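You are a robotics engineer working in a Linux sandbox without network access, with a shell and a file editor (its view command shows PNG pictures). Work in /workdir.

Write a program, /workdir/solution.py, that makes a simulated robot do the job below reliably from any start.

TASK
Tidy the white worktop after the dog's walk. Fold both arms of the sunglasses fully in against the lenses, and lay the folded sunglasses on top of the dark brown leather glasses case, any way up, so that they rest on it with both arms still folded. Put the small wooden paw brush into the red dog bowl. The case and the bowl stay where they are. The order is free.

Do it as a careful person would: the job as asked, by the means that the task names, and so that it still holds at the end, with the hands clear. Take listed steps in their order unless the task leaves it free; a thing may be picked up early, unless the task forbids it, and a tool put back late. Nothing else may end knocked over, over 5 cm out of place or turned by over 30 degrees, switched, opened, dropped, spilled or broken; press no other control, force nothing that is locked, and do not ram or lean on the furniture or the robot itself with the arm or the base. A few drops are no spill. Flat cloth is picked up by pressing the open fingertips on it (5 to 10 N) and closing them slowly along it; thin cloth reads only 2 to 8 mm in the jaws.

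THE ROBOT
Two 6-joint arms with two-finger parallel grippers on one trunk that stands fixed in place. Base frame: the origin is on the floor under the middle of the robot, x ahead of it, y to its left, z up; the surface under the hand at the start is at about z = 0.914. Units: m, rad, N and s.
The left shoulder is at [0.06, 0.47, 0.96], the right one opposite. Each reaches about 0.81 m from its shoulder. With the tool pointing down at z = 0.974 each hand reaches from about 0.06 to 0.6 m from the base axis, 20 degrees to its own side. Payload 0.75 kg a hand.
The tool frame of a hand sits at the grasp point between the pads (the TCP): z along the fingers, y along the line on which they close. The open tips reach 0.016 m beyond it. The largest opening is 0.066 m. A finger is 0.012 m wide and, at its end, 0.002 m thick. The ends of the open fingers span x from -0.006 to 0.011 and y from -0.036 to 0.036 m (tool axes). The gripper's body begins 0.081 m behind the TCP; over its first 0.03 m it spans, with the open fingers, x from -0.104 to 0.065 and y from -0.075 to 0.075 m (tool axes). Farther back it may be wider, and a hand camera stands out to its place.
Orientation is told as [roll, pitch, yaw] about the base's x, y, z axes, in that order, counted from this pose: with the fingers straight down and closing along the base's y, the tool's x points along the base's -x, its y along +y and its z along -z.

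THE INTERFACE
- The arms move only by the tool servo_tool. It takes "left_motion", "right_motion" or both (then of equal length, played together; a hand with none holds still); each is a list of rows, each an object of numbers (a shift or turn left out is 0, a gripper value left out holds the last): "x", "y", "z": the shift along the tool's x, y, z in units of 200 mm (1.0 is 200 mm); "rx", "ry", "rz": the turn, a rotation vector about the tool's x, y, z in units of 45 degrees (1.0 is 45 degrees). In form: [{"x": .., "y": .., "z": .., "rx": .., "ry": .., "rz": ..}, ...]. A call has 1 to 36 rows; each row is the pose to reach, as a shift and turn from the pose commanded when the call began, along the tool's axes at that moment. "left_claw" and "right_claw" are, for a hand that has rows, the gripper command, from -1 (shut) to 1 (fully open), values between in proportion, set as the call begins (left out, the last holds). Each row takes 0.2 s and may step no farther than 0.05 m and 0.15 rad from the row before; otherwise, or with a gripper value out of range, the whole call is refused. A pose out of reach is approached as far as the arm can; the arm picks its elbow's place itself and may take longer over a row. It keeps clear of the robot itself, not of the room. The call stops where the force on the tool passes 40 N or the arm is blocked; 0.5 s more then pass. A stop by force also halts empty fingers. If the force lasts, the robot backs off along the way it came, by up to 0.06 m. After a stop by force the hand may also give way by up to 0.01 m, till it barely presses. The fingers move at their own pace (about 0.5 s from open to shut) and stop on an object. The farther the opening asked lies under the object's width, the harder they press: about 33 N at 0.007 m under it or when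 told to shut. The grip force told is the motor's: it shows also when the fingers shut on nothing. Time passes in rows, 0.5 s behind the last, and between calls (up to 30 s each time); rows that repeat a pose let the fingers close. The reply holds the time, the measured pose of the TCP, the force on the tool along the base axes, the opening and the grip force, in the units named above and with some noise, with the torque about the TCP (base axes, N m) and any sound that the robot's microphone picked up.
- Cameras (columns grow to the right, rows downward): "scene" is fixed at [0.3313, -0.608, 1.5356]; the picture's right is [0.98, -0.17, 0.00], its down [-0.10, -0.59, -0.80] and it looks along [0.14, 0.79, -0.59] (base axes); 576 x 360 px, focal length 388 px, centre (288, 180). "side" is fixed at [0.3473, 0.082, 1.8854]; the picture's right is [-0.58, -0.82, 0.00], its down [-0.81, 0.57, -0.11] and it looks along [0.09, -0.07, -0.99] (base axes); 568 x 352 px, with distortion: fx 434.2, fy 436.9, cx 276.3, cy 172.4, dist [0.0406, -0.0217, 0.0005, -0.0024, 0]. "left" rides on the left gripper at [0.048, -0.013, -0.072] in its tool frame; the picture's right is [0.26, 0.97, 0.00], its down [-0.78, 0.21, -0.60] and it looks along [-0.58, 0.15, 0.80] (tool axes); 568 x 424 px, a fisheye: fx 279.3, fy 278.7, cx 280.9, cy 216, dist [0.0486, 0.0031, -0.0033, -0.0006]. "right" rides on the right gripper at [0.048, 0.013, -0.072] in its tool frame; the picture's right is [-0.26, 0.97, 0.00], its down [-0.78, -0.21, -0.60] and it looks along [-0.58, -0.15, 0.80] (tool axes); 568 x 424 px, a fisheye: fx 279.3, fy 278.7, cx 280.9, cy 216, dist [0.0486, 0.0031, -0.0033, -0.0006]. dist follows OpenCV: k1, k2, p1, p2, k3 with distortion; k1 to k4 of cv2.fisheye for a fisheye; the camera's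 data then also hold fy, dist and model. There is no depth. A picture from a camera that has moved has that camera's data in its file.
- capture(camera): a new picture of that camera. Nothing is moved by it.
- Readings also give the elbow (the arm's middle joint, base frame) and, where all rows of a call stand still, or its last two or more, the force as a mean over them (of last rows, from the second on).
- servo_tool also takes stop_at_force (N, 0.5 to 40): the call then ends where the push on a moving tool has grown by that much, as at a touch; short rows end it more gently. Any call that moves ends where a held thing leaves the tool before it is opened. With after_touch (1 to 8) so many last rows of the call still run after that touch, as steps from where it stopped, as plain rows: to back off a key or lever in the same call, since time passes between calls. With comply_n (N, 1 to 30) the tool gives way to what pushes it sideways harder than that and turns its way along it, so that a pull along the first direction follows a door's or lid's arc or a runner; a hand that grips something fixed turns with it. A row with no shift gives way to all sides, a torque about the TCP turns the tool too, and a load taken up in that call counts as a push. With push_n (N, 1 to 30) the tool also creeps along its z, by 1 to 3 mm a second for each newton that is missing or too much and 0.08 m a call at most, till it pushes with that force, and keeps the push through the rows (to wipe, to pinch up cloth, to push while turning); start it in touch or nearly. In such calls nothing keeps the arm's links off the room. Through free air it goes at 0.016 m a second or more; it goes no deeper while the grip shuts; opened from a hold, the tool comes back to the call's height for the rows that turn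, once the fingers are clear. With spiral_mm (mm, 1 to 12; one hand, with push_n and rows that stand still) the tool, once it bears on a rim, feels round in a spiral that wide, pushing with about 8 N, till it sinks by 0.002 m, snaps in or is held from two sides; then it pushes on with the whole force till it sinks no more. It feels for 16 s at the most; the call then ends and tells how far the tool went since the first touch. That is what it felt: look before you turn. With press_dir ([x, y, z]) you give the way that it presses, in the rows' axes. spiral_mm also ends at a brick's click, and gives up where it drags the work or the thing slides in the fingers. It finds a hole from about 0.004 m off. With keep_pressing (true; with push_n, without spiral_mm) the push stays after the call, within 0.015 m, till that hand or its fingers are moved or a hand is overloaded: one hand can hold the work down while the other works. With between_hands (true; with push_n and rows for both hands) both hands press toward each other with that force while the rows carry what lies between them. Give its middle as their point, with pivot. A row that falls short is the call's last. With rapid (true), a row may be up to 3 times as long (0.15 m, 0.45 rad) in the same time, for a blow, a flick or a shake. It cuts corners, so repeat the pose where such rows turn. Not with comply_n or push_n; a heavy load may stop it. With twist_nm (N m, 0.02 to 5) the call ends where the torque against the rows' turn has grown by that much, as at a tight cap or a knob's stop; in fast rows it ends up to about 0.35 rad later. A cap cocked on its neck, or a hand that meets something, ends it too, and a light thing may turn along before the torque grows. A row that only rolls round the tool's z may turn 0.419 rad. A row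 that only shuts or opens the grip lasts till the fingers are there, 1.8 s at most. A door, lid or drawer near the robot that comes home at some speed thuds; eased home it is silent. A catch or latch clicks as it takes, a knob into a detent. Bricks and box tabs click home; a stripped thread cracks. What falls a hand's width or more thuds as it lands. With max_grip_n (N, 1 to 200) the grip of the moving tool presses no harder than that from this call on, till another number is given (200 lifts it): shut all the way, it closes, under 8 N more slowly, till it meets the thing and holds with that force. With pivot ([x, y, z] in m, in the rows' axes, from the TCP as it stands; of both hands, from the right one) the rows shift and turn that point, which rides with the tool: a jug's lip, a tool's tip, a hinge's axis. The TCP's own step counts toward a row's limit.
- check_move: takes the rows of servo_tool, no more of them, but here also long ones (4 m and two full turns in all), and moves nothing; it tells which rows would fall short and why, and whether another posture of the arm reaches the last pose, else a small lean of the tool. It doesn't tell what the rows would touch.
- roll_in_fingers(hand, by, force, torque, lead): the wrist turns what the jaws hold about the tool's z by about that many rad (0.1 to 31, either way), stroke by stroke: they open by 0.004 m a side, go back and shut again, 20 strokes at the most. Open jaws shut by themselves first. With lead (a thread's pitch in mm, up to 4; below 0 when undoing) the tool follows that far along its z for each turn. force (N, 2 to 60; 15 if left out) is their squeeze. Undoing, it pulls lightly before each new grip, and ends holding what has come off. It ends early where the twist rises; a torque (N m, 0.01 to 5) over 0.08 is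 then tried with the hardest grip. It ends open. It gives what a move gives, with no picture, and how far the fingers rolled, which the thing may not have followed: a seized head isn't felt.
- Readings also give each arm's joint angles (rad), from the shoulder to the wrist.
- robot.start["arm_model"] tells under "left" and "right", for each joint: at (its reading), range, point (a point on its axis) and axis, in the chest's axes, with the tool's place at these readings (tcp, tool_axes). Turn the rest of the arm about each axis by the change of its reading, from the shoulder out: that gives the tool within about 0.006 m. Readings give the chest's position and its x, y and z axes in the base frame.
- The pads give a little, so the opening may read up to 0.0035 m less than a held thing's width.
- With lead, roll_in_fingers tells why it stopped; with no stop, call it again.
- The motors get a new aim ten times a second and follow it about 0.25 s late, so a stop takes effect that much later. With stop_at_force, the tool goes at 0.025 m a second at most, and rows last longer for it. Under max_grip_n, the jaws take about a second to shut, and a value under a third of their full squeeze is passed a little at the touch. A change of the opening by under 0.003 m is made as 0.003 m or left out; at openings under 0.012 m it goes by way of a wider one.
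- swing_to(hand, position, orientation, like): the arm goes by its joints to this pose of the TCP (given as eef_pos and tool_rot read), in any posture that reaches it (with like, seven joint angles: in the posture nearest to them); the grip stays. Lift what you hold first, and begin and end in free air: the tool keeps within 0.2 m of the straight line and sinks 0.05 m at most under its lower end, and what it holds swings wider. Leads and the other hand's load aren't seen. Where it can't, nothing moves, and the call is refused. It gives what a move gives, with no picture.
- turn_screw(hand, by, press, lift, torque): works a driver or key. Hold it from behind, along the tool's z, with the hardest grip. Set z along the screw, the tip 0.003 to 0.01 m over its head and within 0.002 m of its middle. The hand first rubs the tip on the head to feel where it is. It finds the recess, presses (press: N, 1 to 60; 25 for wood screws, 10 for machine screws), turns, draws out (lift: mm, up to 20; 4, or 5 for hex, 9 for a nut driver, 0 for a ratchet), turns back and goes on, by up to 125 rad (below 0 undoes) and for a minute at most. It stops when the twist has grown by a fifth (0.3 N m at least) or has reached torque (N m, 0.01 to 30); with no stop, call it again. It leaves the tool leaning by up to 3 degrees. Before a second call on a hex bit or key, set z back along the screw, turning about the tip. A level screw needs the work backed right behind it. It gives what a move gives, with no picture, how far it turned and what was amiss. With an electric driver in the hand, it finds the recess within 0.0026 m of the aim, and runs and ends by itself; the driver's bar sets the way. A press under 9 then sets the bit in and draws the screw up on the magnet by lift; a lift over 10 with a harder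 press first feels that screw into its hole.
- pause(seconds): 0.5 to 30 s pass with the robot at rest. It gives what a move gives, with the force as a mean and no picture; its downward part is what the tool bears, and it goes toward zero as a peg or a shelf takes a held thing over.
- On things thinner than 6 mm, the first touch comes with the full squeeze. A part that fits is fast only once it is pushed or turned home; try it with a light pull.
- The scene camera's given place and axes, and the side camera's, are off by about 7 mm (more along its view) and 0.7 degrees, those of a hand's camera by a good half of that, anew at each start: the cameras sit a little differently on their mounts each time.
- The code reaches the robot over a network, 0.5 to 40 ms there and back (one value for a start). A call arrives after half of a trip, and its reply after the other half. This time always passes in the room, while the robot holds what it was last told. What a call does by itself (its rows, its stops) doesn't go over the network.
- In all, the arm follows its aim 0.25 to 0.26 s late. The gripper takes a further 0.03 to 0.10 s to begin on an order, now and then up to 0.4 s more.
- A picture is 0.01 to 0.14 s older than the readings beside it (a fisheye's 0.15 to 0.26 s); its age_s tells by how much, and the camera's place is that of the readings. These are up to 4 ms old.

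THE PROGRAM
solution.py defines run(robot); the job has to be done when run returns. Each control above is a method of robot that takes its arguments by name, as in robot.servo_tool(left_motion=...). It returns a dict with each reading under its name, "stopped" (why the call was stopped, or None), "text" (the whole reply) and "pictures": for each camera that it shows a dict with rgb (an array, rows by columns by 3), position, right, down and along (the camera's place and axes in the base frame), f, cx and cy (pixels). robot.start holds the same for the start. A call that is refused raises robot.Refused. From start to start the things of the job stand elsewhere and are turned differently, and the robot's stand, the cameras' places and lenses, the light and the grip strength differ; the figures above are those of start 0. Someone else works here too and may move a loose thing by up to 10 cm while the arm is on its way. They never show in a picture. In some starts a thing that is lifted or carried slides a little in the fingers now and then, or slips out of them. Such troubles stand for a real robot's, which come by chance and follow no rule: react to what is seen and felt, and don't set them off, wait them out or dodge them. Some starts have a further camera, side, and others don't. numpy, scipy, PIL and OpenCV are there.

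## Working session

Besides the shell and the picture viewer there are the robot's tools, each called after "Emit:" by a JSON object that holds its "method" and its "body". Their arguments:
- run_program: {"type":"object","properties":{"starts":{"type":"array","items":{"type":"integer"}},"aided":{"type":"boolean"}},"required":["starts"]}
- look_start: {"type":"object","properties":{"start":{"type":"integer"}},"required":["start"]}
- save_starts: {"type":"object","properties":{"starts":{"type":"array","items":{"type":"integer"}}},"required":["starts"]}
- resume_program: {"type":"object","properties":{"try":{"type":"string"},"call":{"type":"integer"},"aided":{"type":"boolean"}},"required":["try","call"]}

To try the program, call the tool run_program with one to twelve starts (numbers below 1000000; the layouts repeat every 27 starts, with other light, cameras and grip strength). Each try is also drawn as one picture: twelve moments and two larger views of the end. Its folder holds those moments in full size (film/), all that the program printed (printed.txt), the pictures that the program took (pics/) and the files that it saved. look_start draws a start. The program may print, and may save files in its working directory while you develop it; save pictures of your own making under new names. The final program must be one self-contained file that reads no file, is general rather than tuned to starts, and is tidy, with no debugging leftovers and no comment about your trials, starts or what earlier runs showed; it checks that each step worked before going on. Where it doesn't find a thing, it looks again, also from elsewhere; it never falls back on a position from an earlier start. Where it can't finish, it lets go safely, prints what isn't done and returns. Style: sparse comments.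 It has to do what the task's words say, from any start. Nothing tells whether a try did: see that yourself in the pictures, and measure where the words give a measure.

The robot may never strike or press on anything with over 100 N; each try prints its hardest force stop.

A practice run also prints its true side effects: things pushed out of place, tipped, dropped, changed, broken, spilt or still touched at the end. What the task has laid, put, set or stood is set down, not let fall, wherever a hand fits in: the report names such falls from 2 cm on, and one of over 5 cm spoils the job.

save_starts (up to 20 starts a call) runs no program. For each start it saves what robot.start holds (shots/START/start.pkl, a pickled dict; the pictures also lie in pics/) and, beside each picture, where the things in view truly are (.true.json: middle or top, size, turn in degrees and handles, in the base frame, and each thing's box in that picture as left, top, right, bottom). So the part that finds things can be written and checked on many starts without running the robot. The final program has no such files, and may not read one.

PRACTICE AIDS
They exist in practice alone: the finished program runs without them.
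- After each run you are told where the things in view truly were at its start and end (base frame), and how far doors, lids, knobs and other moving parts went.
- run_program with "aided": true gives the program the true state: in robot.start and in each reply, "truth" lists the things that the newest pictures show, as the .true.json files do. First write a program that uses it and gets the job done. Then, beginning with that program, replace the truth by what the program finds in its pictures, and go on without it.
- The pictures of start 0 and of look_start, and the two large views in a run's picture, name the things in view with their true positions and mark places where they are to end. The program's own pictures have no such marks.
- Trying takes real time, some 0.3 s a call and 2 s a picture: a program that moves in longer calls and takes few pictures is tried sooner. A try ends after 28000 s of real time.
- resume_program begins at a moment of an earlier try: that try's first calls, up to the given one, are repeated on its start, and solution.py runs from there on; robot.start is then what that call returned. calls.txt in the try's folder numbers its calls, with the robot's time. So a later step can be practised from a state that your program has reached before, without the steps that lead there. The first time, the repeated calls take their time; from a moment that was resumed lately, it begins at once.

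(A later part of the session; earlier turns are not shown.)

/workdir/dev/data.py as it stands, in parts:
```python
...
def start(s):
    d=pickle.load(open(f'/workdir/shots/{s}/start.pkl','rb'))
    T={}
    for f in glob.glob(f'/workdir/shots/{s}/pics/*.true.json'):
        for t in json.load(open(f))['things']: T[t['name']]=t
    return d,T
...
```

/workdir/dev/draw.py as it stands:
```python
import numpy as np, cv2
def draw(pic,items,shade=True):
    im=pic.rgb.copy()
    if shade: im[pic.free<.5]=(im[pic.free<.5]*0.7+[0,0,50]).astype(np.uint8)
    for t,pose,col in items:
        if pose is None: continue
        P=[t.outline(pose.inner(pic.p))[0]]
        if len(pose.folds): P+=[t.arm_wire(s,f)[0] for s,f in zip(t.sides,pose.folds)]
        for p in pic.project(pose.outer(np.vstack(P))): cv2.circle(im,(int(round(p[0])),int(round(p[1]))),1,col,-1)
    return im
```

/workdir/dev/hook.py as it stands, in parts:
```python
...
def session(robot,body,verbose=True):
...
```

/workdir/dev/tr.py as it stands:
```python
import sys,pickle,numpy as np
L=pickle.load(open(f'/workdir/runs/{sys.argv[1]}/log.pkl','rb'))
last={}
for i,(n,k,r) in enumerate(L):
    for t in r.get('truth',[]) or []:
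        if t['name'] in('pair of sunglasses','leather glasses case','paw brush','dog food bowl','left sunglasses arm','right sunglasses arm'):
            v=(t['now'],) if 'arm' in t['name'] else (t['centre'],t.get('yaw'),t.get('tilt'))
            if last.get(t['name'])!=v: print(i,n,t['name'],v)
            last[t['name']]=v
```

Emit:
{"method": "run_program", "body": {"starts": [70,71,72,73,74,75,76,77,78,79]}}

```text
start 70: the program ran to its end; ended at 166 s after 86 calls; force stops 0; side effects: none; picture: runs/026_start70/film.png
truly, at the start (base frame, m): left sunglasses arm middle [0.495, -0.016, 0.997], turned to 0.0 degrees (shut 0.0, open 87.0); right sunglasses arm middle [0.493, -0.157, 0.997], turned to 0.0 degrees (shut 0.0, open 87.0); pair of sunglasses middle [0.492, -0.086, 0.917], turned -91.0 degrees; leather glasses case middle [0.375, 0.004, 0.93], turned -57.0 degrees; paw brush middle [0.55, 0.054, 0.931], turned 64.0 degrees; dog food bowl middle [0.513, 0.254, 0.941], turned 29.0 degrees
truly, at the end (base frame, m): left sunglasses arm middle [0.373, 0.014, 0.958], turned to 87.0 degrees (shut 0.0, open 87.0); right sunglasses arm middle [0.373, 0.014, 0.965], turned to 81.8 degrees (shut 0.0, open 87.0); pair of sunglasses middle [0.372, 0.014, 0.95], turned -57.0 degrees; leather glasses case middle [0.376, 0.004, 0.93], turned -57.0 degrees; paw brush middle [0.519, 0.247, 0.941], turned 134.0 degrees; dog food bowl middle [0.513, 0.254, 0.941], turned 29.0 degrees; right drawer middle [0.573, -0.488, 0.741], slid to 0.0 (shut 0.0, open 0.42)
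truly, parts that move: left sunglasses arm turns from 0 (shut) to 87 (open) degrees: 0 at the start, 0 to 87 on the way, 87 at the end; right sunglasses arm turns from 0 (shut) to 87 (open) degrees: 0 at the start, 0 to 81.8 on the way, 81.8 at the end; right drawer slides from 0 (shut) to 420 (open) mm: 0 at the start, 0 to 0 on the way, 0 at the end; left drawer slides from 0 (shut) to 420 (open) mm: 0 at the start, 0 to 0 on the way, 0 at the end; jar clasp turns from 0 (shut) to 75 (open) degrees: 0 at the start, 0 to 0 on the way, 0 at the end; crate bolt slides from 0 (shut) to 43 (open) mm: 0 at the start, 0 to 0 on the way, 0 at the end

start 71: the program ran to its end; ended at 170 s after 86 calls; force stops 0; side effects: none; picture: runs/026_start71/film.png
truly, at the start (base frame, m): left sunglasses arm middle [0.474, -0.062, 0.997], turned to 0.0 degrees (shut 0.0, open 87.0); right sunglasses arm middle [0.487, -0.202, 0.997], turned to 0.0 degrees (shut 0.0, open 87.0); pair of sunglasses middle [0.478, -0.132, 0.917], turned -85.0 degrees; leather glasses case middle [0.354, 0.05, 0.93], turned 11.0 degrees; paw brush middle [0.559, -0.079, 0.931], turned 117.0 degrees; dog food bowl middle [0.538, 0.185, 0.941], turned -85.0 degrees; velvet hanger middle [0.695, 0.542, 1.25], turned -175.0 degrees; velvet hanger middle [0.683, 0.667, 1.25], turned -175.0 degrees
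truly, at the end (base frame, m): left sunglasses arm middle [0.346, 0.047, 0.958], turned to 87.0 degrees (shut 0.0, open 87.0); right sunglasses arm middle [0.346, 0.047, 0.965], turned to 81.8 degrees (shut 0.0, open 87.0); pair of sunglasses middle [0.346, 0.048, 0.95], turned -168.0 degrees; leather glasses case middle [0.354, 0.05, 0.93], turned 11.0 degrees; paw brush middle [0.543, 0.18, 0.941], turned 158.0 degrees; dog food bowl middle [0.538, 0.185, 0.941], turned -85.0 degrees; crate bolt middle [0.339, -0.277, 0.641], slid to 0.0 (shut 0.0, open 0.043)
truly, parts that move: left sunglasses arm turns from 0 (shut) to 87 (open) degrees: 0 at the start, 0 to 87 on the way, 87 at the end; right sunglasses arm turns from 0 (shut) to 87 (open) degrees: 0 at the start, 0 to 82 on the way, 81.8 at the end; crate bolt slides from 0 (shut) to 43 (open) mm: 0 at the start, 0 to 0 on the way, 0 at the end; left drawer slides from 0 (shut) to 420 (open) mm: 0 at the start, 0 to 0 on the way, 0 at the end; right drawer slides from 0 (shut) to 420 (open) mm: 0 at the start, 0 to 0 on the way, 0 at the end; jar clasp turns from 0 (shut) to 75 (open) degrees: 0 at the start, 0 to 0 on the way, 0 at the end

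start 72: the program ran to its end; ended at 161 s after 83 calls; force stops 0; side effects: none; picture: runs/026_start72/film.png
truly, at the start (base frame, m): left sunglasses arm middle [0.491, -0.031, 0.997], turned to 0.0 degrees (shut 0.0, open 87.0); right sunglasses arm middle [0.482, -0.172, 0.997], turned to 0.0 degrees (shut 0.0, open 87.0); pair of sunglasses middle [0.484, -0.102, 0.917], turned -94.0 degrees; leather glasses case middle [0.391, 0.041, 0.93], turned 83.0 degrees; paw brush middle [0.577, -0.003, 0.931], turned -56.0 degrees; dog food bowl middle [0.528, 0.233, 0.941], turned -93.0 degrees
truly, at the end (base frame, m): left sunglasses arm middle [0.392, 0.034, 0.958], turned to 87.0 degrees (shut 0.0, open 87.0); right sunglasses arm middle [0.392, 0.034, 0.965], turned to 81.8 degrees (shut 0.0, open 87.0); pair of sunglasses middle [0.391, 0.034, 0.95], turned -97.0 degrees; leather glasses case middle [0.391, 0.041, 0.93], turned 83.0 degrees; paw brush middle [0.537, 0.228, 0.941], turned -30.0 degrees; dog food bowl middle [0.528, 0.233, 0.941], turned -93.0 degrees; right drawer middle [0.546, -0.507, 0.741], slid to 0.0 (shut 0.0, open 0.42)
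truly, parts that move: left sunglasses arm turns from 0 (shut) to 87 (open) degrees: 0 at the start, 0 to 87 on the way, 87 at the end; right sunglasses arm turns from 0 (shut) to 87 (open) degrees: 0 at the start, 0 to 81.8 on the way, 81.8 at the end; right drawer slides from 0 (shut) to 420 (open) mm: 0 at the start, 0 to 0 on the way, 0 at the end; left drawer slides from 0 (shut) to 420 (open) mm: 0 at the start, 0 to 0 on the way, 0 at the end; jar clasp turns from 0 (shut) to 75 (open) degrees: 0 at the start, 0 to 0 on the way, 0 at the end; crate bolt slides from 0 (shut) to 43 (open) mm: 0 at the start, 0 to 0 on the way, 0 at the end

start 73: the program ran to its end; ended at 153 s after 84 calls; force stops 0; side effects: none; picture: runs/026_start73/film.png
truly, at the start (base frame, m): left sunglasses arm middle [0.426, -0.148, 0.997], turned to 0.0 degrees (shut 0.0, open 87.0); right sunglasses arm middle [0.437, -0.289, 0.997], turned to 0.0 degrees (shut 0.0, open 87.0); pair of sunglasses middle [0.429, -0.219, 0.917], turned -86.0 degrees; leather glasses case middle [0.336, -0.088, 0.93], turned 178.0 degrees; paw brush middle [0.477, -0.058, 0.931], turned -86.0 degrees; dog food bowl middle [0.424, 0.153, 0.941], turned -65.0 degrees; velvet hanger middle [0.659, 0.452, 1.25], turned -176.0 degrees; velvet hanger middle [0.649, 0.577, 1.25], turned -176.0 degrees; lead loop clamp middle [0.644, -0.19, 0.931], turned 68.0 degrees; dotted dog lead middle [0.634, -0.145, 0.93], its own corners [[0.591, -0.07, 0.915], [0.641, -0.19, 0.915], [0.641, -0.19, 0.945], [0.591, -0.07, 0.945]], 19% lying open; snap hook middle [0.603, -0.03, 0.931], turned -118.0 degrees
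truly, at the end (base frame, m): left sunglasses arm middle [0.341, -0.088, 0.958], turned to 87.0 degrees (shut 0.0, open 87.0); right sunglasses arm middle [0.342, -0.088, 0.965], turned to 81.8 degrees (shut 0.0, open 87.0); pair of sunglasses middle [0.342, -0.089, 0.95], turned -2.0 degrees; leather glasses case middle [0.335, -0.089, 0.93], turned 178.0 degrees; paw brush middle [0.429, 0.146, 0.941], turned -45.0 degrees; dog food bowl middle [0.424, 0.153, 0.941], turned -65.0 degrees; crate bolt middle [0.288, -0.36, 0.641], slid to 0.0 (shut 0.0, open 0.043); velvet hanger middle [0.659, 0.452, 1.25], turned -176.0 degrees; right drawer middle [0.546, -0.612, 0.741], slid to 0.0 (shut 0.0, open 0.42)
truly, parts that move: left sunglasses arm turns from 0 (shut) to 87 (open) degrees: 0 at the start, 0 to 87 on the way, 87 at the end; right sunglasses arm turns from 0 (shut) to 87 (open) degrees: 0 at the start, 0 to 81.9 on the way, 81.8 at the end; left drawer slides from 0 (shut) to 420 (open) mm: 0 at the start, 0 to 0 on the way, 0 at the end; jar clasp turns from 0 (shut) to 75 (open) degrees: 0 at the start, 0 to 0 on the way, 0 at the end; crate bolt slides from 0 (shut) to 43 (open) mm: 0 at the start, 0 to 0 on the way, 0 at the end; right drawer slides from 0 (shut) to 420 (open) mm: 0 at the start, 0 to 0 on the way, 0 at the end

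start 74: the program ran to its end; ended at 154 s after 83 calls; force stops 0; side effects: none; picture: runs/026_start74/film.png
truly, at the start (base frame, m): left sunglasses arm middle [0.468, -0.029, 0.997], turned to 0.0 degrees (shut 0.0, open 87.0); right sunglasses arm middle [0.464, -0.17, 0.997], turned to 0.0 degrees (shut 0.0, open 87.0); pair of sunglasses middle [0.463, -0.1, 0.917], turned -92.0 degrees; leather glasses case middle [0.348, 0.032, 0.93], turned -88.0 degrees; paw brush middle [0.503, 0.019, 0.931], turned 177.0 degrees; dog food bowl middle [0.451, 0.258, 0.941], turned 104.0 degrees
truly, at the end (base frame, m): left sunglasses arm middle [0.35, 0.039, 0.958], turned to 87.0 degrees (shut 0.0, open 87.0); right sunglasses arm middle [0.35, 0.038, 0.965], turned to 81.8 degrees (shut 0.0, open 87.0); pair of sunglasses middle [0.349, 0.039, 0.95], turned -88.0 degrees; leather glasses case middle [0.348, 0.031, 0.93], turned -88.0 degrees; paw brush middle [0.45, 0.258, 0.941], turned 150.0 degrees; dog food bowl middle [0.451, 0.258, 0.941], turned 104.0 degrees; right drawer middle [0.539, -0.503, 0.741], slid to 0.0 (shut 0.0, open 0.42)
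truly, parts that move: left sunglasses arm turns from 0 (shut) to 87 (open) degrees: 0 at the start, 0 to 87 on the way, 87 at the end; right sunglasses arm turns from 0 (shut) to 87 (open) degrees: 0 at the start, 0 to 81.9 on the way, 81.8 at the end; right drawer slides from 0 (shut) to 420 (open) mm: 0 at the start, 0 to 0 on the way, 0 at the end; left drawer slides from 0 (shut) to 420 (open) mm: 0 at the start, 0 to 0 on the way, 0 at the end; jar clasp turns from 0 (shut) to 75 (open) degrees: 0 at the start, 0 to 0 on the way, 0 at the end; crate bolt slides from 0 (shut) to 43 (open) mm: 0 at the start, 0 to 0 on the way, 0 at the end

start 75: the program ran to its end; ended at 225 s after 110 calls; force stops 0; side effects: none; picture: runs/026_start75/film.png
truly, at the start (base frame, m): left sunglasses arm middle [0.482, -0.019, 0.997], turned to 0.0 degrees (shut 0.0, open 87.0); right sunglasses arm middle [0.474, -0.16, 0.997], turned to 0.0 degrees (shut 0.0, open 87.0); pair of sunglasses middle [0.475, -0.089, 0.917], turned -94.0 degrees; leather glasses case middle [0.447, 0.065, 0.93], turned -15.0 degrees; paw brush middle [0.583, 0.032, 0.931], turned 65.0 degrees; dog food bowl middle [0.455, 0.231, 0.941], turned -1.0 degrees; jar clasp middle [0.722, 0.091, 1.08], turned to 0.0 degrees (shut 0.0, open 75.0)
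truly, at the end (base frame, m): left sunglasses arm middle [0.442, 0.065, 0.958], turned to 87.0 degrees (shut 0.0, open 87.0); right sunglasses arm middle [0.441, 0.065, 0.965], turned to 81.8 degrees (shut 0.0, open 87.0); pair of sunglasses middle [0.442, 0.066, 0.95], turned 165.0 degrees; leather glasses case middle [0.447, 0.065, 0.93], turned -15.0 degrees; paw brush middle [0.451, 0.226, 0.941], turned 133.0 degrees; dog food bowl middle [0.455, 0.231, 0.941], turned -1.0 degrees; right drawer middle [0.537, -0.495, 0.741], slid to 0.0 (shut 0.0, open 0.42)
truly, parts that move: left sunglasses arm turns from 0 (shut) to 87 (open) degrees: 0 at the start, 0 to 87 on the way, 87 at the end; right sunglasses arm turns from 0 (shut) to 87 (open) degrees: 0 at the start, 0 to 82 on the way, 81.8 at the end; jar clasp turns from 0 (shut) to 75 (open) degrees: 0 at the start, 0 to 0 on the way, 0 at the end; right drawer slides from 0 (shut) to 420 (open) mm: 0 at the start, 0 to 0 on the way, 0 at the end; left drawer slides from 0 (shut) to 420 (open) mm: 0 at the start, 0 to 0 on the way, 0 at the end; crate bolt slides from 0 (shut) to 43 (open) mm: 0 at the start, 0 to 0 on the way, 0 at the end
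Setback: the paw brush moved

start 76: the program ran to its end; ended at 146 s after 83 calls; force stops 0; side effects: none; picture: runs/026_start76/film.png
truly, at the start (base frame, m): left sunglasses arm middle [0.442, -0.12, 0.997], turned to 0.0 degrees (shut 0.0, open 87.0); right sunglasses arm middle [0.455, -0.261, 0.997], turned to 0.0 degrees (shut 0.0, open 87.0); pair of sunglasses middle [0.446, -0.191, 0.917], turned -85.0 degrees; leather glasses case middle [0.372, -0.057, 0.93], turned 5.0 degrees; paw brush middle [0.501, -0.071, 0.931], turned 95.0 degrees; dog food bowl middle [0.381, 0.125, 0.941], turned -111.0 degrees; velvet hanger middle [0.665, 0.483, 1.25], turned -175.0 degrees; velvet hanger middle [0.653, 0.608, 1.25], turned -175.0 degrees; lead loop clamp middle [0.661, -0.159, 0.931], turned 69.0 degrees
truly, at the end (base frame, m): left sunglasses arm middle [0.365, -0.057, 0.958], turned to 87.0 degrees (shut 0.0, open 87.0); right sunglasses arm middle [0.364, -0.057, 0.965], turned to 81.8 degrees (shut 0.0, open 87.0); pair of sunglasses middle [0.365, -0.056, 0.95], turned -176.0 degrees; leather glasses case middle [0.372, -0.057, 0.93], turned 5.0 degrees; paw brush middle [0.382, 0.126, 0.941], turned 60.0 degrees; dog food bowl middle [0.383, 0.123, 0.941], turned -110.0 degrees; crate bolt middle [0.307, -0.334, 0.641], slid to 0.0 (shut 0.0, open 0.043); velvet hanger middle [0.665, 0.483, 1.25], turned -175.0 degrees; right drawer middle [0.569, -0.582, 0.741], slid to 0.0 (shut 0.0, open 0.42); velvet hanger middle [0.653, 0.608, 1.25], turned -175.0 degrees
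truly, parts that move: left sunglasses arm turns from 0 (shut) to 87 (open) degrees: 0 at the start, 0 to 87 on the way, 87 at the end; right sunglasses arm turns from 0 (shut) to 87 (open) degrees: 0 at the start, 0 to 81.9 on the way, 81.8 at the end; crate bolt slides from 0 (shut) to 43 (open) mm: 0 at the start, 0 to 0 on the way, 0 at the end; right drawer slides from 0 (shut) to 420 (open) mm: 0 at the start, 0 to 0 on the way, 0 at the end; left drawer slides from 0 (shut) to 420 (open) mm: 0 at the start, 0 to 0 on the way, 0 at the end; jar clasp turns from 0 (shut) to 75 (open) degrees: 0 at the start, 0 to 0 on the way, 0 at the end

start 77: the program ran to its end; ended at 172 s after 92 calls; force stops 3, the hardest at 40 N; side effects: none; picture: runs/026_start77/film.png
truly, at the start (base frame, m): left sunglasses arm middle [0.492, -0.046, 0.997], turned to 0.0 degrees (shut 0.0, open 87.0); right sunglasses arm middle [0.48, -0.186, 0.997], turned to 0.0 degrees (shut 0.0, open 87.0); pair of sunglasses middle [0.484, -0.116, 0.917], turned -95.0 degrees; leather glasses case middle [0.415, 0.121, 0.93], turned -94.0 degrees; paw brush middle [0.559, 0.025, 0.931], turned 98.0 degrees; dog food bowl middle [0.6, 0.185, 0.941], turned -95.0 degrees
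truly, at the end (base frame, m): left sunglasses arm middle [0.419, 0.133, 0.958], turned to 87.0 degrees (shut 0.0, open 87.0); right sunglasses arm middle [0.419, 0.132, 0.965], turned to 81.8 degrees (shut 0.0, open 87.0); pair of sunglasses middle [0.418, 0.133, 0.95], turned -94.0 degrees; leather glasses case middle [0.415, 0.121, 0.93], turned -94.0 degrees; paw brush middle [0.601, 0.186, 0.941], turned 148.0 degrees; dog food bowl middle [0.6, 0.185, 0.941], turned -95.0 degrees; right drawer middle [0.536, -0.523, 0.741], slid to 0.0 (shut 0.0, open 0.42)
truly, parts that move: left sunglasses arm turns from 0 (shut) to 87 (open) degrees: 0 at the start, 0 to 87 on the way, 87 at the end; right sunglasses arm turns from 0 (shut) to 87 (open) degrees: 0 at the start, 0 to 81.8 on the way, 81.8 at the end; right drawer slides from 0 (shut) to 420 (open) mm: 0 at the start, 0 to 0 on the way, 0 at the end; left drawer slides from 0 (shut) to 420 (open) mm: 0 at the start, 0 to 0 on the way, 0 at the end; jar clasp turns from 0 (shut) to 75 (open) degrees: 0 at the start, 0 to 0 on the way, 0 at the end; crate bolt slides from 0 (shut) to 43 (open) mm: 0 at the start, 0 to 0 on the way, 0 at the end

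start 78: the program ran to its end; ended at 156 s after 84 calls; force stops 0; side effects: none; picture: runs/026_start78/film.png
truly, at the start (base frame, m): left sunglasses arm middle [0.412, 0.083, 0.997], turned to 0.0 degrees (shut 0.0, open 87.0); right sunglasses arm middle [0.416, -0.058, 0.997], turned to 0.0 degrees (shut 0.0, open 87.0); pair of sunglasses middle [0.412, 0.013, 0.917], turned -89.0 degrees; leather glasses case middle [0.262, 0.155, 0.93], turned 90.0 degrees; paw brush middle [0.487, 0.175, 0.931], turned 1.0 degrees; dog food bowl middle [0.435, 0.385, 0.941], turned 75.0 degrees; jar clasp middle [0.642, 0.214, 1.08], turned to 0.0 degrees (shut 0.0, open 75.0); snap hook middle [0.595, 0.192, 0.931], turned -121.0 degrees; treat jar lid middle [0.67, 0.242, 1.131], turned to -0.0 degrees (shut 0.0, open 150.0); dog biscuit middle [0.652, 0.246, 1.021], turned -38.0 degrees; dog biscuit middle [0.646, 0.258, 0.998], turned 84.0 degrees; dog biscuit middle [0.651, 0.285, 0.991], turned -127.0 degrees; dog biscuit middle [0.642, 0.278, 0.959], turned -107.0 degrees; dog biscuit middle [0.659, 0.259, 0.979], turned 163.0 degrees; dog biscuit middle [0.654, 0.242, 0.958], turned 67.0 degrees; dog biscuit middle [0.643, 0.275, 0.937], turned -81.0 degrees
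truly, at the end (base frame, m): left sunglasses arm middle [0.263, 0.148, 0.958], turned to 87.0 degrees (shut 0.0, open 87.0); right sunglasses arm middle [0.263, 0.148, 0.965], turned to 81.8 degrees (shut 0.0, open 87.0); pair of sunglasses middle [0.262, 0.148, 0.95], turned -89.0 degrees; leather glasses case middle [0.262, 0.155, 0.93], turned 90.0 degrees; paw brush middle [0.436, 0.386, 0.941], turned -16.0 degrees; dog food bowl middle [0.435, 0.385, 0.941], turned 75.0 degrees; right drawer middle [0.509, -0.386, 0.741], slid to 0.0 (shut 0.0, open 0.42); dog biscuit middle [0.653, 0.31, 0.951], turned -30.0 degrees; dog biscuit middle [0.642, 0.278, 0.959], turned -107.0 degrees; dog biscuit middle [0.651, 0.285, 0.991], turned -127.0 degrees; dog biscuit middle [0.667, 0.331, 0.942], turned 23.0 degrees; dog biscuit middle [0.643, 0.275, 0.937], turned -81.0 degrees; dog biscuit middle [0.646, 0.258, 0.998], turned 84.0 degrees
truly, parts that move: left sunglasses arm turns from 0 (shut) to 87 (open) degrees: 0 at the start, 0 to 87 on the way, 87 at the end; right sunglasses arm turns from 0 (shut) to 87 (open) degrees: 0 at the start, 0 to 81.8 on the way, 81.8 at the end; jar clasp turns from 0 (shut) to 75 (open) degrees: 0 at the start, 0 to 0 on the way, 0 at the end; treat jar lid turns from 0 (shut) to 150 (open) degrees: -0 at the start, -0 to -0 on the way, -0 at the end; crate bolt slides from 0 (shut) to 43 (open) mm: 0 at the start, 0 to 0 on the way, 0 at the end; left drawer slides from 0 (shut) to 420 (open) mm: 0 at the start, 0 to 0 on the way, 0 at the end; right drawer slides from 0 (shut) to 420 (open) mm: 0 at the start, 0 to 0 on the way, 0 at the end

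start 79: the program ran to its end; ended at 143 s after 81 calls; force stops 0; side effects: none; picture: runs/026_start79/film.png
truly, at the start (base frame, m): left sunglasses arm middle [0.413, 0.04, 0.997], turned to 0.0 degrees (shut 0.0, open 87.0); right sunglasses arm middle [0.41, -0.101, 0.997], turned to 0.0 degrees (shut 0.0, open 87.0); pair of sunglasses middle [0.409, -0.03, 0.917], turned -91.0 degrees; leather glasses case middle [0.305, 0.11, 0.93], turned -100.0 degrees; paw brush middle [0.464, 0.115, 0.931], turned 173.0 degrees; dog food bowl middle [0.507, 0.277, 0.941], turned -91.0 degrees; jar clasp middle [0.649, 0.159, 1.08], turned to 0.0 degrees (shut 0.0, open 75.0); treat jar lid middle [0.678, 0.186, 1.131], turned to -0.0 degrees (shut 0.0, open 150.0); snap hook middle [0.602, 0.14, 0.931], turned -123.0 degrees; dog biscuit middle [0.661, 0.191, 1.021], turned -40.0 degrees; dog biscuit middle [0.656, 0.203, 0.998], turned 81.0 degrees; dog biscuit middle [0.661, 0.23, 0.991], turned -130.0 degrees; dog biscuit middle [0.652, 0.223, 0.959], turned -110.0 degrees; dog biscuit middle [0.668, 0.204, 0.979], turned 160.0 degrees; dog biscuit middle [0.663, 0.187, 0.958], turned 64.0 degrees; dog biscuit middle [0.653, 0.22, 0.937], turned -83.0 degrees
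truly, at the end (base frame, m): left sunglasses arm middle [0.308, 0.116, 0.958], turned to 87.0 degrees (shut 0.0, open 87.0); right sunglasses arm middle [0.308, 0.115, 0.965], turned to 81.8 degrees (shut 0.0, open 87.0); pair of sunglasses middle [0.307, 0.116, 0.95], turned -100.0 degrees; leather glasses case middle [0.305, 0.11, 0.93], turned -100.0 degrees; paw brush middle [0.505, 0.277, 0.941], turned 149.0 degrees; dog food bowl middle [0.507, 0.277, 0.941], turned -91.0 degrees; right drawer middle [0.486, -0.433, 0.741], slid to 0.0 (shut 0.0, open 0.42)
truly, parts that move: left sunglasses arm turns from 0 (shut) to 87 (open) degrees: 0 at the start, 0 to 87 on the way, 87 at the end; right sunglasses arm turns from 0 (shut) to 87 (open) degrees: 0 at the start, 0 to 81.8 on the way, 81.8 at the end; jar clasp turns from 0 (shut) to 75 (open) degrees: 0 at the start, 0 to 0 on the way, 0 at the end; treat jar lid turns from 0 (shut) to 150 (open) degrees: -0 at the start, -0 to -0 on the way, -0 at the end; left drawer slides from 0 (shut) to 420 (open) mm: 0 at the start, 0 to 0 on the way, 0 at the end; right drawer slides from 0 (shut) to 420 (open) mm: 0 at the start, 0 to 0 on the way, 0 at the end
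```

View /workdir/runs/026_start77/film.png

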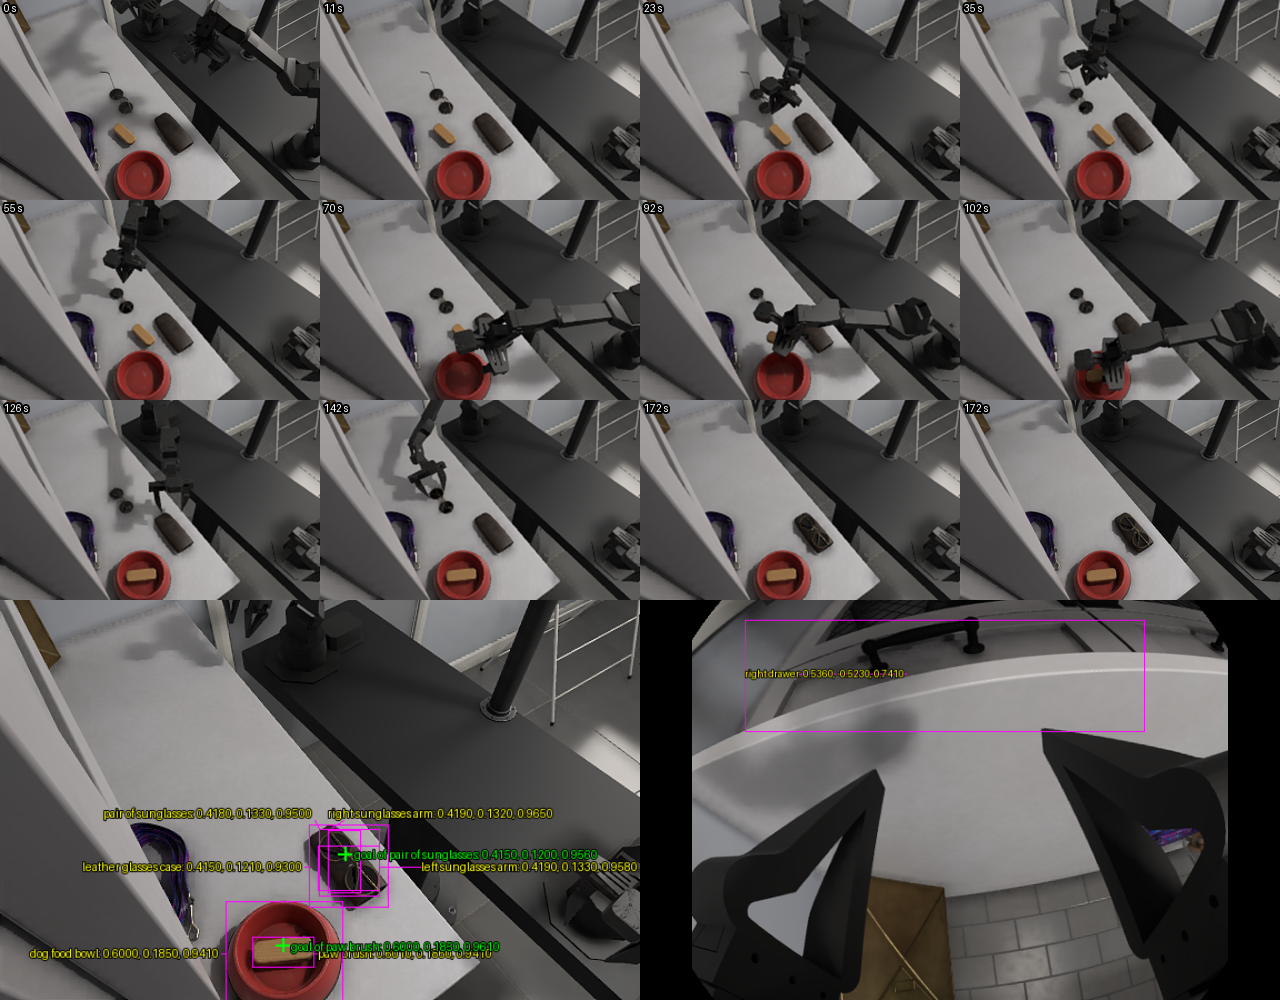

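```bash
cd /workdir; ls runs/026_start77 runs/026_start77/film; grep -n -i -B1 -A1 -E "stop" runs/026_start77/calls.txt | cut -c1-220 | head -30; head -3 runs/026_start77/calls.txt | cut -c1-200; for s in 70 71 72 73 74 75 76 77 78 79; do echo -n "$s: "; ls runs/026_start$s/pics | grep -c side.png; done
```

```text
runs/026_start77:
calls.txt
film
film.png
pics
printed.txt
solution.py

runs/026_start77/film:
00_0s.png
01_11s.png
02_23s.png
03_35s.png
04_55s.png
05_70s.png
06_92s.png
07_102s.png
08_126s.png
09_142s.png
10_172s.png
11_172s.png
1 0.9 s swing_to
2 5.0 s servo_tool
3 5.7 s swing_to
70: 3
71: 3
72: 3
73: 3
74: 3
75: 3
76: 3
77: 3
78: 3
79: 3
```

```bash
cd /workdir && cat > solution.py <<'EOF'
import sys
sys.path.insert(0,'/workdir/dev')
from hook import *
def body(r):
    r.start['pictures']={k:v for k,v in r.start['pictures'].items() if k!='side'}
    M.run(r)
def run(robot): session(robot,body)
EOF
rm -f /tmp/brush.pkl; df -h /workdir | tail -1
```

```text
/dev/vda        252G  6.3G   75G   8% /
```

Emit:
{"method": "run_program", "body": {"starts": [54,56,58,59,39,48,77], "aided": true}}

```text
start 54: the program ran to its end; ended at 216 s after 113 calls; force stops 1, the hardest at 40 N; side effects: none; picture: runs/027_start54/film.png
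truly, at the start (base frame, m): left sunglasses arm middle [0.522, -0.101, 0.997], turned to 0.0 degrees (shut 0.0, open 87.0); right sunglasses arm middle [0.512, -0.241, 0.997], turned to 0.0 degrees (shut 0.0, open 87.0); pair of sunglasses middle [0.514, -0.171, 0.917], turned -94.0 degrees; leather glasses case middle [0.422, -0.01, 0.93], turned -157.0 degrees; paw brush middle [0.627, -0.003, 0.931], turned 82.0 degrees; dog food bowl middle [0.545, 0.192, 0.941], turned -112.0 degrees
truly, at the end (base frame, m): left sunglasses arm middle [0.431, -0.007, 0.958], turned to 87.0 degrees (shut 0.0, open 87.0); right sunglasses arm middle [0.43, -0.007, 0.965], turned to 81.8 degrees (shut 0.0, open 87.0); pair of sunglasses middle [0.43, -0.006, 0.95], turned -157.0 degrees; leather glasses case middle [0.422, -0.01, 0.93], turned -157.0 degrees; paw brush middle [0.548, 0.189, 0.941], turned 153.0 degrees; dog food bowl middle [0.545, 0.192, 0.941], turned -112.0 degrees; crate bolt middle [0.354, -0.289, 0.641], slid to 0.0 (shut 0.0, open 0.043); right drawer middle [0.571, -0.577, 0.741], slid to 0.0 (shut 0.0, open 0.42)
truly, parts that move: left sunglasses arm turns from 0 (shut) to 87 (open) degrees: 0 at the start, 0 to 87 on the way, 87 at the end; right sunglasses arm turns from 0 (shut) to 87 (open) degrees: 0 at the start, 0 to 81.9 on the way, 81.8 at the end; crate bolt slides from 0 (shut) to 43 (open) mm: 0 at the start, 0 to 0 on the way, 0 at the end; right drawer slides from 0 (shut) to 420 (open) mm: 0 at the start, 0 to 0 on the way, 0 at the end; left drawer slides from 0 (shut) to 420 (open) mm: 0 at the start, 0 to 0 on the way, 0 at the end; jar clasp turns from 0 (shut) to 75 (open) degrees: 0 at the start, 0 to 0 on the way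, 0 at the end
   !! 38 stopped in row 3 (right hand): the force on the tool passed its limit  {}
calls 113 sim 216.0 real 254

start 56: the program ran to its end; ended at 229 s after 110 calls; force stops 0; side effects: none; picture: runs/027_start56/film.png
truly, at the start (base frame, m): left sunglasses arm middle [0.517, -0.095, 0.997], turned to 0.0 degrees (shut 0.0, open 87.0); right sunglasses arm middle [0.502, -0.236, 0.997], turned to 0.0 degrees (shut 0.0, open 87.0); pair of sunglasses middle [0.507, -0.165, 0.917], turned -96.0 degrees; leather glasses case middle [0.461, -0.02, 0.93], turned -6.0 degrees; paw brush middle [0.606, -0.07, 0.931], turned -56.0 degrees; dog food bowl middle [0.55, 0.152, 0.941], turned 161.0 degrees
truly, at the end (base frame, m): left sunglasses arm middle [0.454, -0.02, 0.958], turned to 87.0 degrees (shut 0.0, open 87.0); right sunglasses arm middle [0.453, -0.02, 0.965], turned to 81.8 degrees (shut 0.0, open 87.0); pair of sunglasses middle [0.454, -0.019, 0.95], turned 174.0 degrees; leather glasses case middle [0.461, -0.02, 0.93], turned -6.0 degrees; paw brush middle [0.55, 0.149, 0.941], turned -45.0 degrees; dog food bowl middle [0.55, 0.152, 0.941], turned 161.0 degrees; right drawer middle [0.552, -0.573, 0.741], slid to 0.0 (shut 0.0, open 0.42); crate bolt middle [0.343, -0.279, 0.641], slid to 0.0 (shut 0.0, open 0.043)
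truly, parts that move: left sunglasses arm turns from 0 (shut) to 87 (open) degrees: 0 at the start, 0 to 87 on the way, 87 at the end; right sunglasses arm turns from 0 (shut) to 87 (open) degrees: 0 at the start, 0 to 81.8 on the way, 81.8 at the end; right drawer slides from 0 (shut) to 420 (open) mm: 0 at the start, 0 to 0 on the way, 0 at the end; crate bolt slides from 0 (shut) to 43 (open) mm: 0 at the start, 0 to 0 on the way, 0 at the end; left drawer slides from 0 (shut) to 420 (open) mm: 0 at the start, 0 to 0 on the way, 0 at the end; jar clasp turns from 0 (shut) to 75 (open) degrees: 0 at the start, 0 to 0 on the way, 0 at the end

calls 110 sim 229.2 real 265

start 58: the program ran to its end; ended at 254 s after 132 calls; force stops 0; side effects: none; picture: runs/027_start58/film.png
truly, at the start (base frame, m): left sunglasses arm middle [0.535, -0.107, 0.997], turned to 0.0 degrees (shut 0.0, open 87.0); right sunglasses arm middle [0.518, -0.247, 0.997], turned to 0.0 degrees (shut 0.0, open 87.0); pair of sunglasses middle [0.524, -0.176, 0.917], turned -97.0 degrees; leather glasses case middle [0.48, -0.03, 0.93], turned -7.0 degrees; paw brush middle [0.599, -0.036, 0.931], turned -97.0 degrees; dog food bowl middle [0.622, 0.158, 0.941], turned 80.0 degrees
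truly, at the end (base frame, m): left sunglasses arm middle [0.476, -0.03, 0.958], turned to 87.0 degrees (shut 0.0, open 87.0); right sunglasses arm middle [0.476, -0.03, 0.965], turned to 81.8 degrees (shut 0.0, open 87.0); pair of sunglasses middle [0.476, -0.029, 0.95], turned 173.0 degrees; leather glasses case middle [0.48, -0.03, 0.93], turned -7.0 degrees; paw brush middle [0.622, 0.16, 0.941], turned 150.0 degrees; dog food bowl middle [0.622, 0.158, 0.941], turned 80.0 degrees; right drawer middle [0.563, -0.585, 0.741], slid to 0.0 (shut 0.0, open 0.42); crate bolt middle [0.358, -0.288, 0.641], slid to 0.0 (shut 0.0, open 0.043)
truly, parts that move: left sunglasses arm turns from 0 (shut) to 87 (open) degrees: 0 at the start, 0 to 87 on the way, 87 at the end; right sunglasses arm turns from 0 (shut) to 87 (open) degrees: 0 at the start, 0 to 81.9 on the way, 81.8 at the end; right drawer slides from 0 (shut) to 420 (open) mm: 0 at the start, 0 to 0 on the way, 0 at the end; crate bolt slides from 0 (shut) to 43 (open) mm: 0 at the start, 0 to 0 on the way, 0 at the end; left drawer slides from 0 (shut) to 420 (open) mm: 0 at the start, 0 to 0 on the way, 0 at the end; jar clasp turns from 0 (shut) to 75 (open) degrees: 0 at the start, 0 to 0 on the way, 0 at the end
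Setback: no hand can get there
calls 132 sim 254.1 real 296

start 59: the program ran to its end; ended at 276 s after 151 calls; force stops 0; side effects: none; picture: runs/027_start59/film.png
truly, at the start (base frame, m): left sunglasses arm middle [0.445, -0.126, 0.997], turned to 0.0 degrees (shut 0.0, open 87.0); right sunglasses arm middle [0.437, -0.267, 0.997], turned to 0.0 degrees (shut 0.0, open 87.0); pair of sunglasses middle [0.438, -0.196, 0.917], turned -93.0 degrees; leather glasses case middle [0.406, -0.061, 0.93], turned -179.0 degrees; paw brush middle [0.547, -0.061, 0.931], turned -103.0 degrees; dog food bowl middle [0.482, 0.184, 0.941], turned 84.0 degrees; lead loop clamp middle [0.655, -0.197, 0.931], turned 60.0 degrees; dotted dog lead middle [0.652, -0.15, 0.93], its own corners [[0.618, -0.07, 0.915], [0.653, -0.196, 0.915], [0.652, -0.196, 0.945], [0.618, -0.07, 0.945]], 19% lying open
truly, at the end (base frame, m): left sunglasses arm middle [0.414, -0.061, 0.958], turned to 87.0 degrees (shut 0.0, open 87.0); right sunglasses arm middle [0.413, -0.061, 0.965], turned to 81.8 degrees (shut 0.0, open 87.0); pair of sunglasses middle [0.414, -0.06, 0.95], turned -179.0 degrees; leather glasses case middle [0.406, -0.061, 0.93], turned -179.0 degrees; paw brush middle [0.483, 0.185, 0.941], turned 150.0 degrees; dog food bowl middle [0.482, 0.184, 0.941], turned 84.0 degrees; right drawer middle [0.502, -0.601, 0.741], slid to 0.0 (shut 0.0, open 0.42); crate bolt middle [0.28, -0.318, 0.641], slid to 0.0 (shut 0.0, open 0.043)
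truly, parts that move: left sunglasses arm turns from 0 (shut) to 87 (open) degrees: 0 at the start, 0 to 87 on the way, 87 at the end; right sunglasses arm turns from 0 (shut) to 87 (open) degrees: 0 at the start, 0 to 81.8 on the way, 81.8 at the end; crate bolt slides from 0 (shut) to 43 (open) mm: 0 at the start, 0 to 0 on the way, 0 at the end; left drawer slides from 0 (shut) to 420 (open) mm: 0 at the start, 0 to 0 on the way, 0 at the end; jar clasp turns from 0 (shut) to 75 (open) degrees: 0 at the start, 0 to 0 on the way, 0 at the end; right drawer slides from 0 (shut) to 420 (open) mm: 0 at the start, 0 to 0 on the way, 0 at the end
   !! 63 stopped in row 6 (left hand): the held thing left the tool; the comman {}
Setback: the left arm stopped in row 6 (left hand): the held thing left the tool; the comm
   !! 116 stopped in row 6 (right hand): the held thing left the tool; the comma {}
Setback: the right arm stopped in row 6 (right hand): the held thing left the tool; the co
calls 151 sim 275.5 real 321

start 39: the program ran to its end; ended at 175 s after 88 calls; force stops 0; side effects: none; picture: runs/027_start39/film.png
truly, at the start (base frame, m): left sunglasses arm middle [0.492, -0.007, 0.997], turned to 0.0 degrees (shut 0.0, open 87.0); right sunglasses arm middle [0.491, -0.148, 0.997], turned to 0.0 degrees (shut 0.0, open 87.0); pair of sunglasses middle [0.489, -0.078, 0.917], turned -90.0 degrees; leather glasses case middle [0.37, 0.107, 0.93], turned -119.0 degrees; paw brush middle [0.578, -0.042, 0.931], turned -77.0 degrees; dog food bowl middle [0.582, 0.232, 0.941], turned -90.0 degrees
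truly, at the end (base frame, m): left sunglasses arm middle [0.377, 0.112, 0.958], turned to 87.0 degrees (shut 0.0, open 87.0); right sunglasses arm middle [0.376, 0.112, 0.965], turned to 81.8 degrees (shut 0.0, open 87.0); pair of sunglasses middle [0.376, 0.113, 0.95], turned -119.0 degrees; leather glasses case middle [0.37, 0.107, 0.93], turned -119.0 degrees; paw brush middle [0.585, 0.227, 0.941], turned -31.0 degrees; dog food bowl middle [0.582, 0.232, 0.941], turned -90.0 degrees; right drawer middle [0.573, -0.479, 0.741], slid to 0.0 (shut 0.0, open 0.42)
truly, parts that move: left sunglasses arm turns from 0 (shut) to 87 (open) degrees: 0 at the start, 0 to 87 on the way, 87 at the end; right sunglasses arm turns from 0 (shut) to 87 (open) degrees: 0 at the start, 0 to 81.8 on the way, 81.8 at the end; right drawer slides from 0 (shut) to 420 (open) mm: 0 at the start, 0 to 0 on the way, 0 at the end; left drawer slides from 0 (shut) to 420 (open) mm: 0 at the start, 0 to 0 on the way, 0 at the end; jar clasp turns from 0 (shut) to 75 (open) degrees: 0 at the start, 0 to 0 on the way, 0 at the end; crate bolt slides from 0 (shut) to 43 (open) mm: 0 at the start, 0 to 0 on the way, 0 at the end

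calls 88 sim 174.6 real 196

start 48: the program ran to its end; ended at 214 s after 110 calls; force stops 0; side effects: none; picture: runs/027_start48/film.png
truly, at the start (base frame, m): left sunglasses arm middle [0.482, -0.019, 0.997], turned to 0.0 degrees (shut 0.0, open 87.0); right sunglasses arm middle [0.474, -0.16, 0.997], turned to 0.0 degrees (shut 0.0, open 87.0); pair of sunglasses middle [0.475, -0.089, 0.917], turned -94.0 degrees; leather glasses case middle [0.447, 0.065, 0.93], turned -15.0 degrees; paw brush middle [0.583, 0.032, 0.931], turned 65.0 degrees; dog food bowl middle [0.455, 0.231, 0.941], turned -1.0 degrees; jar clasp middle [0.722, 0.091, 1.08], turned to 0.0 degrees (shut 0.0, open 75.0)
truly, at the end (base frame, m): left sunglasses arm middle [0.439, 0.066, 0.958], turned to 87.0 degrees (shut 0.0, open 87.0); right sunglasses arm middle [0.438, 0.066, 0.965], turned to 81.8 degrees (shut 0.0, open 87.0); pair of sunglasses middle [0.439, 0.067, 0.95], turned 173.0 degrees; leather glasses case middle [0.447, 0.065, 0.93], turned -15.0 degrees; paw brush middle [0.451, 0.229, 0.941], turned 149.0 degrees; dog food bowl middle [0.455, 0.231, 0.941], turned -1.0 degrees; right drawer middle [0.537, -0.495, 0.741], slid to 0.0 (shut 0.0, open 0.42)
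truly, parts that move: left sunglasses arm turns from 0 (shut) to 87 (open) degrees: 0 at the start, 0 to 87 on the way, 87 at the end; right sunglasses arm turns from 0 (shut) to 87 (open) degrees: 0 at the start, 0 to 81.9 on the way, 81.8 at the end; jar clasp turns from 0 (shut) to 75 (open) degrees: 0 at the start, 0 to 0 on the way, 0 at the end; right drawer slides from 0 (shut) to 420 (open) mm: 0 at the start, 0 to 0 on the way, 0 at the end; left drawer slides from 0 (shut) to 420 (open) mm: 0 at the start, 0 to 0 on the way, 0 at the end; crate bolt slides from 0 (shut) to 43 (open) mm: 0 at the start, 0 to 0 on the way, 0 at the end

calls 110 sim 214.3 real 258

start 77: the program ran to its end; ended at 167 s after 85 calls; force stops 0; side effects: none; picture: runs/027_start77/film.png
truly, at the start (base frame, m): left sunglasses arm middle [0.492, -0.046, 0.997], turned to 0.0 degrees (shut 0.0, open 87.0); right sunglasses arm middle [0.48, -0.186, 0.997], turned to 0.0 degrees (shut 0.0, open 87.0); pair of sunglasses middle [0.484, -0.116, 0.917], turned -95.0 degrees; leather glasses case middle [0.415, 0.121, 0.93], turned -94.0 degrees; paw brush middle [0.559, 0.025, 0.931], turned 98.0 degrees; dog food bowl middle [0.6, 0.185, 0.941], turned -95.0 degrees
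truly, at the end (base frame, m): left sunglasses arm middle [0.417, 0.13, 0.958], turned to 87.0 degrees (shut 0.0, open 87.0); right sunglasses arm middle [0.417, 0.129, 0.965], turned to 81.8 degrees (shut 0.0, open 87.0); pair of sunglasses middle [0.416, 0.13, 0.95], turned -94.0 degrees; leather glasses case middle [0.415, 0.121, 0.93], turned -94.0 degrees; paw brush middle [0.605, 0.182, 0.941], turned 134.0 degrees; dog food bowl middle [0.6, 0.185, 0.941], turned -95.0 degrees; right drawer middle [0.536, -0.523, 0.741], slid to 0.0 (shut 0.0, open 0.42)
truly, parts that move: left sunglasses arm turns from 0 (shut) to 87 (open) degrees: 0 at the start, 0 to 87 on the way, 87 at the end; right sunglasses arm turns from 0 (shut) to 87 (open) degrees: 0 at the start, 0 to 81.8 on the way, 81.8 at the end; right drawer slides from 0 (shut) to 420 (open) mm: 0 at the start, 0 to 0 on the way, 0 at the end; left drawer slides from 0 (shut) to 420 (open) mm: 0 at the start, 0 to 0 on the way, 0 at the end; jar clasp turns from 0 (shut) to 75 (open) degrees: 0 at the start, 0 to 0 on the way, 0 at the end; crate bolt slides from 0 (shut) to 43 (open) mm: 0 at the start, 0 to 0 on the way, 0 at the end

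calls 85 sim 166.6 real 190
```

```bash
cd /workdir && cp dev/main.py solution.py; python3 dev/tr.py 027_start77 | cut -c1-170 | head -12; grep -E "^  (1[0-9]|[6-9]) follow" runs/027_start77/full.txt | cut -c1-70; echo; grep -E "plan|Setback|TRANSFER|PICK|PUT|grip|paw b" runs/027_start58/full.txt | sed -E 's/sungl [^|]*\| //' | sed -n 8,52p | cut -c1-125; python3 dev/tr.py 027_start58 | grep -i brush | cut -c1-150 | head -8
```

```text
0 start left sunglasses arm (0.0,)
0 start right sunglasses arm (0.0,)
0 start pair of sunglasses ([0.484, -0.116, 0.917], -95.0, 89)
0 start leather glasses case ([0.415, 0.121, 0.93], -94.0, 0)
0 start paw brush ([0.559, 0.025, 0.931], 98.0, 0)
0 start dog food bowl ([0.6, 0.185, 0.941], -95.0, 0)
11 servo_tool left sunglasses arm (84.5,)
12 servo_tool left sunglasses arm (87.0,)
13 servo_tool pair of sunglasses ([0.482, -0.117, 0.917], -95.0, 89)
20 servo_tool right sunglasses arm (81.7,)
20 servo_tool pair of sunglasses ([0.483, -0.116, 0.917], -95.0, 89)
21 servo_tool right sunglasses arm (81.8,)
  6 follow right [ 449. -118. 1007.] lag [-0.2 -0.9  0.8] t 17.3
  9 follow right [498. -14. 982.] lag [ 0.7 -1.9  0.5] t 22.5
  11 follow right [ 487. -117.  946.] lag [0.9 0.2 4.3] t 29.6
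  13 follow right [ 477. -118.  985.] lag [-0.1  0.6  1.7] t 32.6
  14 follow right [ 450. -117. 1006.] lag [-0.4 -0.2  0.4] t 35.0
  18 follow right [ 476. -222.  980.] lag [ 0.6  0.1 -1.3] t 42.8

  24 grip (0.066,) 0.066 0.0
  27 look right | paw b [603 -30 914] y83 t0 | missed []
27 TRANSFER paw brush dog bowl
  plan [inf inf 6.8 inf] right grasp [-17.  -0.  31.] [[0.34, 0.9, 0.28], [0.79, -0.12, -0.6]] RELAY
  29 look right | paw b [604 -30 914] y83 t0 | missed []
  plan [inf inf 6.8 inf] right grasp [-17.  -0.  31.] [[0.34, 0.9, 0.28], [0.79, -0.12, -0.6]] RELAY
29 PICK right paw brush 
  31 look right | case | paw b [604 -30 914] y83 t1 | missed []
  33 look right | case | paw b [604 -30 914] y83 t1 | missed []
  38 look right | paw b [604 -30 914] y83 t1 | missed []
  39 grip (0.0,) 0.0364 33.3
  41 look right | paw b [599 -35 927] y66 t24 | missed []
41 PUT right 
Setback: no hand can get there
  42 grip (0.0,) 0.0364 32.5
  44 grip (0.052,) 0.0514 0.1
46 TRANSFER paw brush dog bowl
  plan [ inf  inf 30.8  inf] right grasp [-32.  11.  34.] [[0.47, 0.78, 0.41], [0.8, -0.19, -0.57]] RELAY
  48 grip (0.066,) 0.0655 0.0
  49 look right | case | paw b [606 -30 914] y62 t4 | missed []
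  plan [inf inf 4.6 inf] right grasp [-17.  -2.  33.] [[-0.0, 0.96, 0.28], [0.78, 0.17, -0.6]] RELAY
49 PICK right paw brush 
  51 look right | case | paw b [607 -29 914] y63 t2 | missed []
  53 look right | case | paw b [607 -29 914] y63 t2 | missed []
  56 look right | paw b [607 -29 914] y63 t1 | missed []
  57 grip (0.0,) 0.0369 32.9
  59 look right | paw b [605 -31 932] y62 t1 | missed []
59 PUT right 
  61 look right | paw b [443 111 932] y16 t0 | missed []
  65 look right | paw b [445 110 924] y15 t0 | missed []
  67 grip (0.052,) 0.0519 0.0
  70 grip (0.066,) 0.0658 0.0
  71 look right | paw b [447 109 914] y15 t2 | missed []
71 TRANSFER paw brush dog bowl
  plan [inf 0.3] left grasp [-1.  0. 31.] [[-0.0, 1.0, 0.0], [0.43, -0.0, -0.9]] 
  76 look left | bowl | case | paw b [447 109 913] y15 t2 | missed ['sunglasses']
  plan [inf 0.3] left grasp [-1.  0. 31.] [[-0.0, 1.0, 0.0], [0.43, -0.0, -0.9]] 
76 PICK left paw brush 
  78 look left | bowl | paw b [447 109 913] y15 t2 | missed ['sunglasses']
  80 look left | paw b [447 110 913] y15 t2 | missed ['sunglasses']
  84 look left | paw b [446 110 913] y15 t1 | missed ['sunglasses']
  85 grip (0.0,) 0.0349 32.8
  87 look left | paw b [447 109 932] y15 t1 | missed ['sunglasses']
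87 PUT left  dog bowl
  89 look left | paw b [621 163 970] y-30 t0 | bowl | missed ['sunglasses']
0 start paw brush ([0.599, -0.036, 0.931], -97.0, 0)
39 servo_tool paw brush ([0.605, -0.034, 0.932], -117.0, 4)
40 servo_tool paw brush ([0.605, -0.034, 0.955], -117.0, 3)
43 servo_tool paw brush ([0.606, -0.034, 0.932], -118.0, 3)
44 servo_tool paw brush ([0.605, -0.034, 0.931], -118.0, 0)
57 servo_tool paw brush ([0.605, -0.033, 0.931], -118.0, 0)
58 servo_tool paw brush ([0.604, -0.034, 0.949], -118.0, 0)
60 servo_tool paw brush ([0.443, 0.109, 0.949], -164.0, 1)
```

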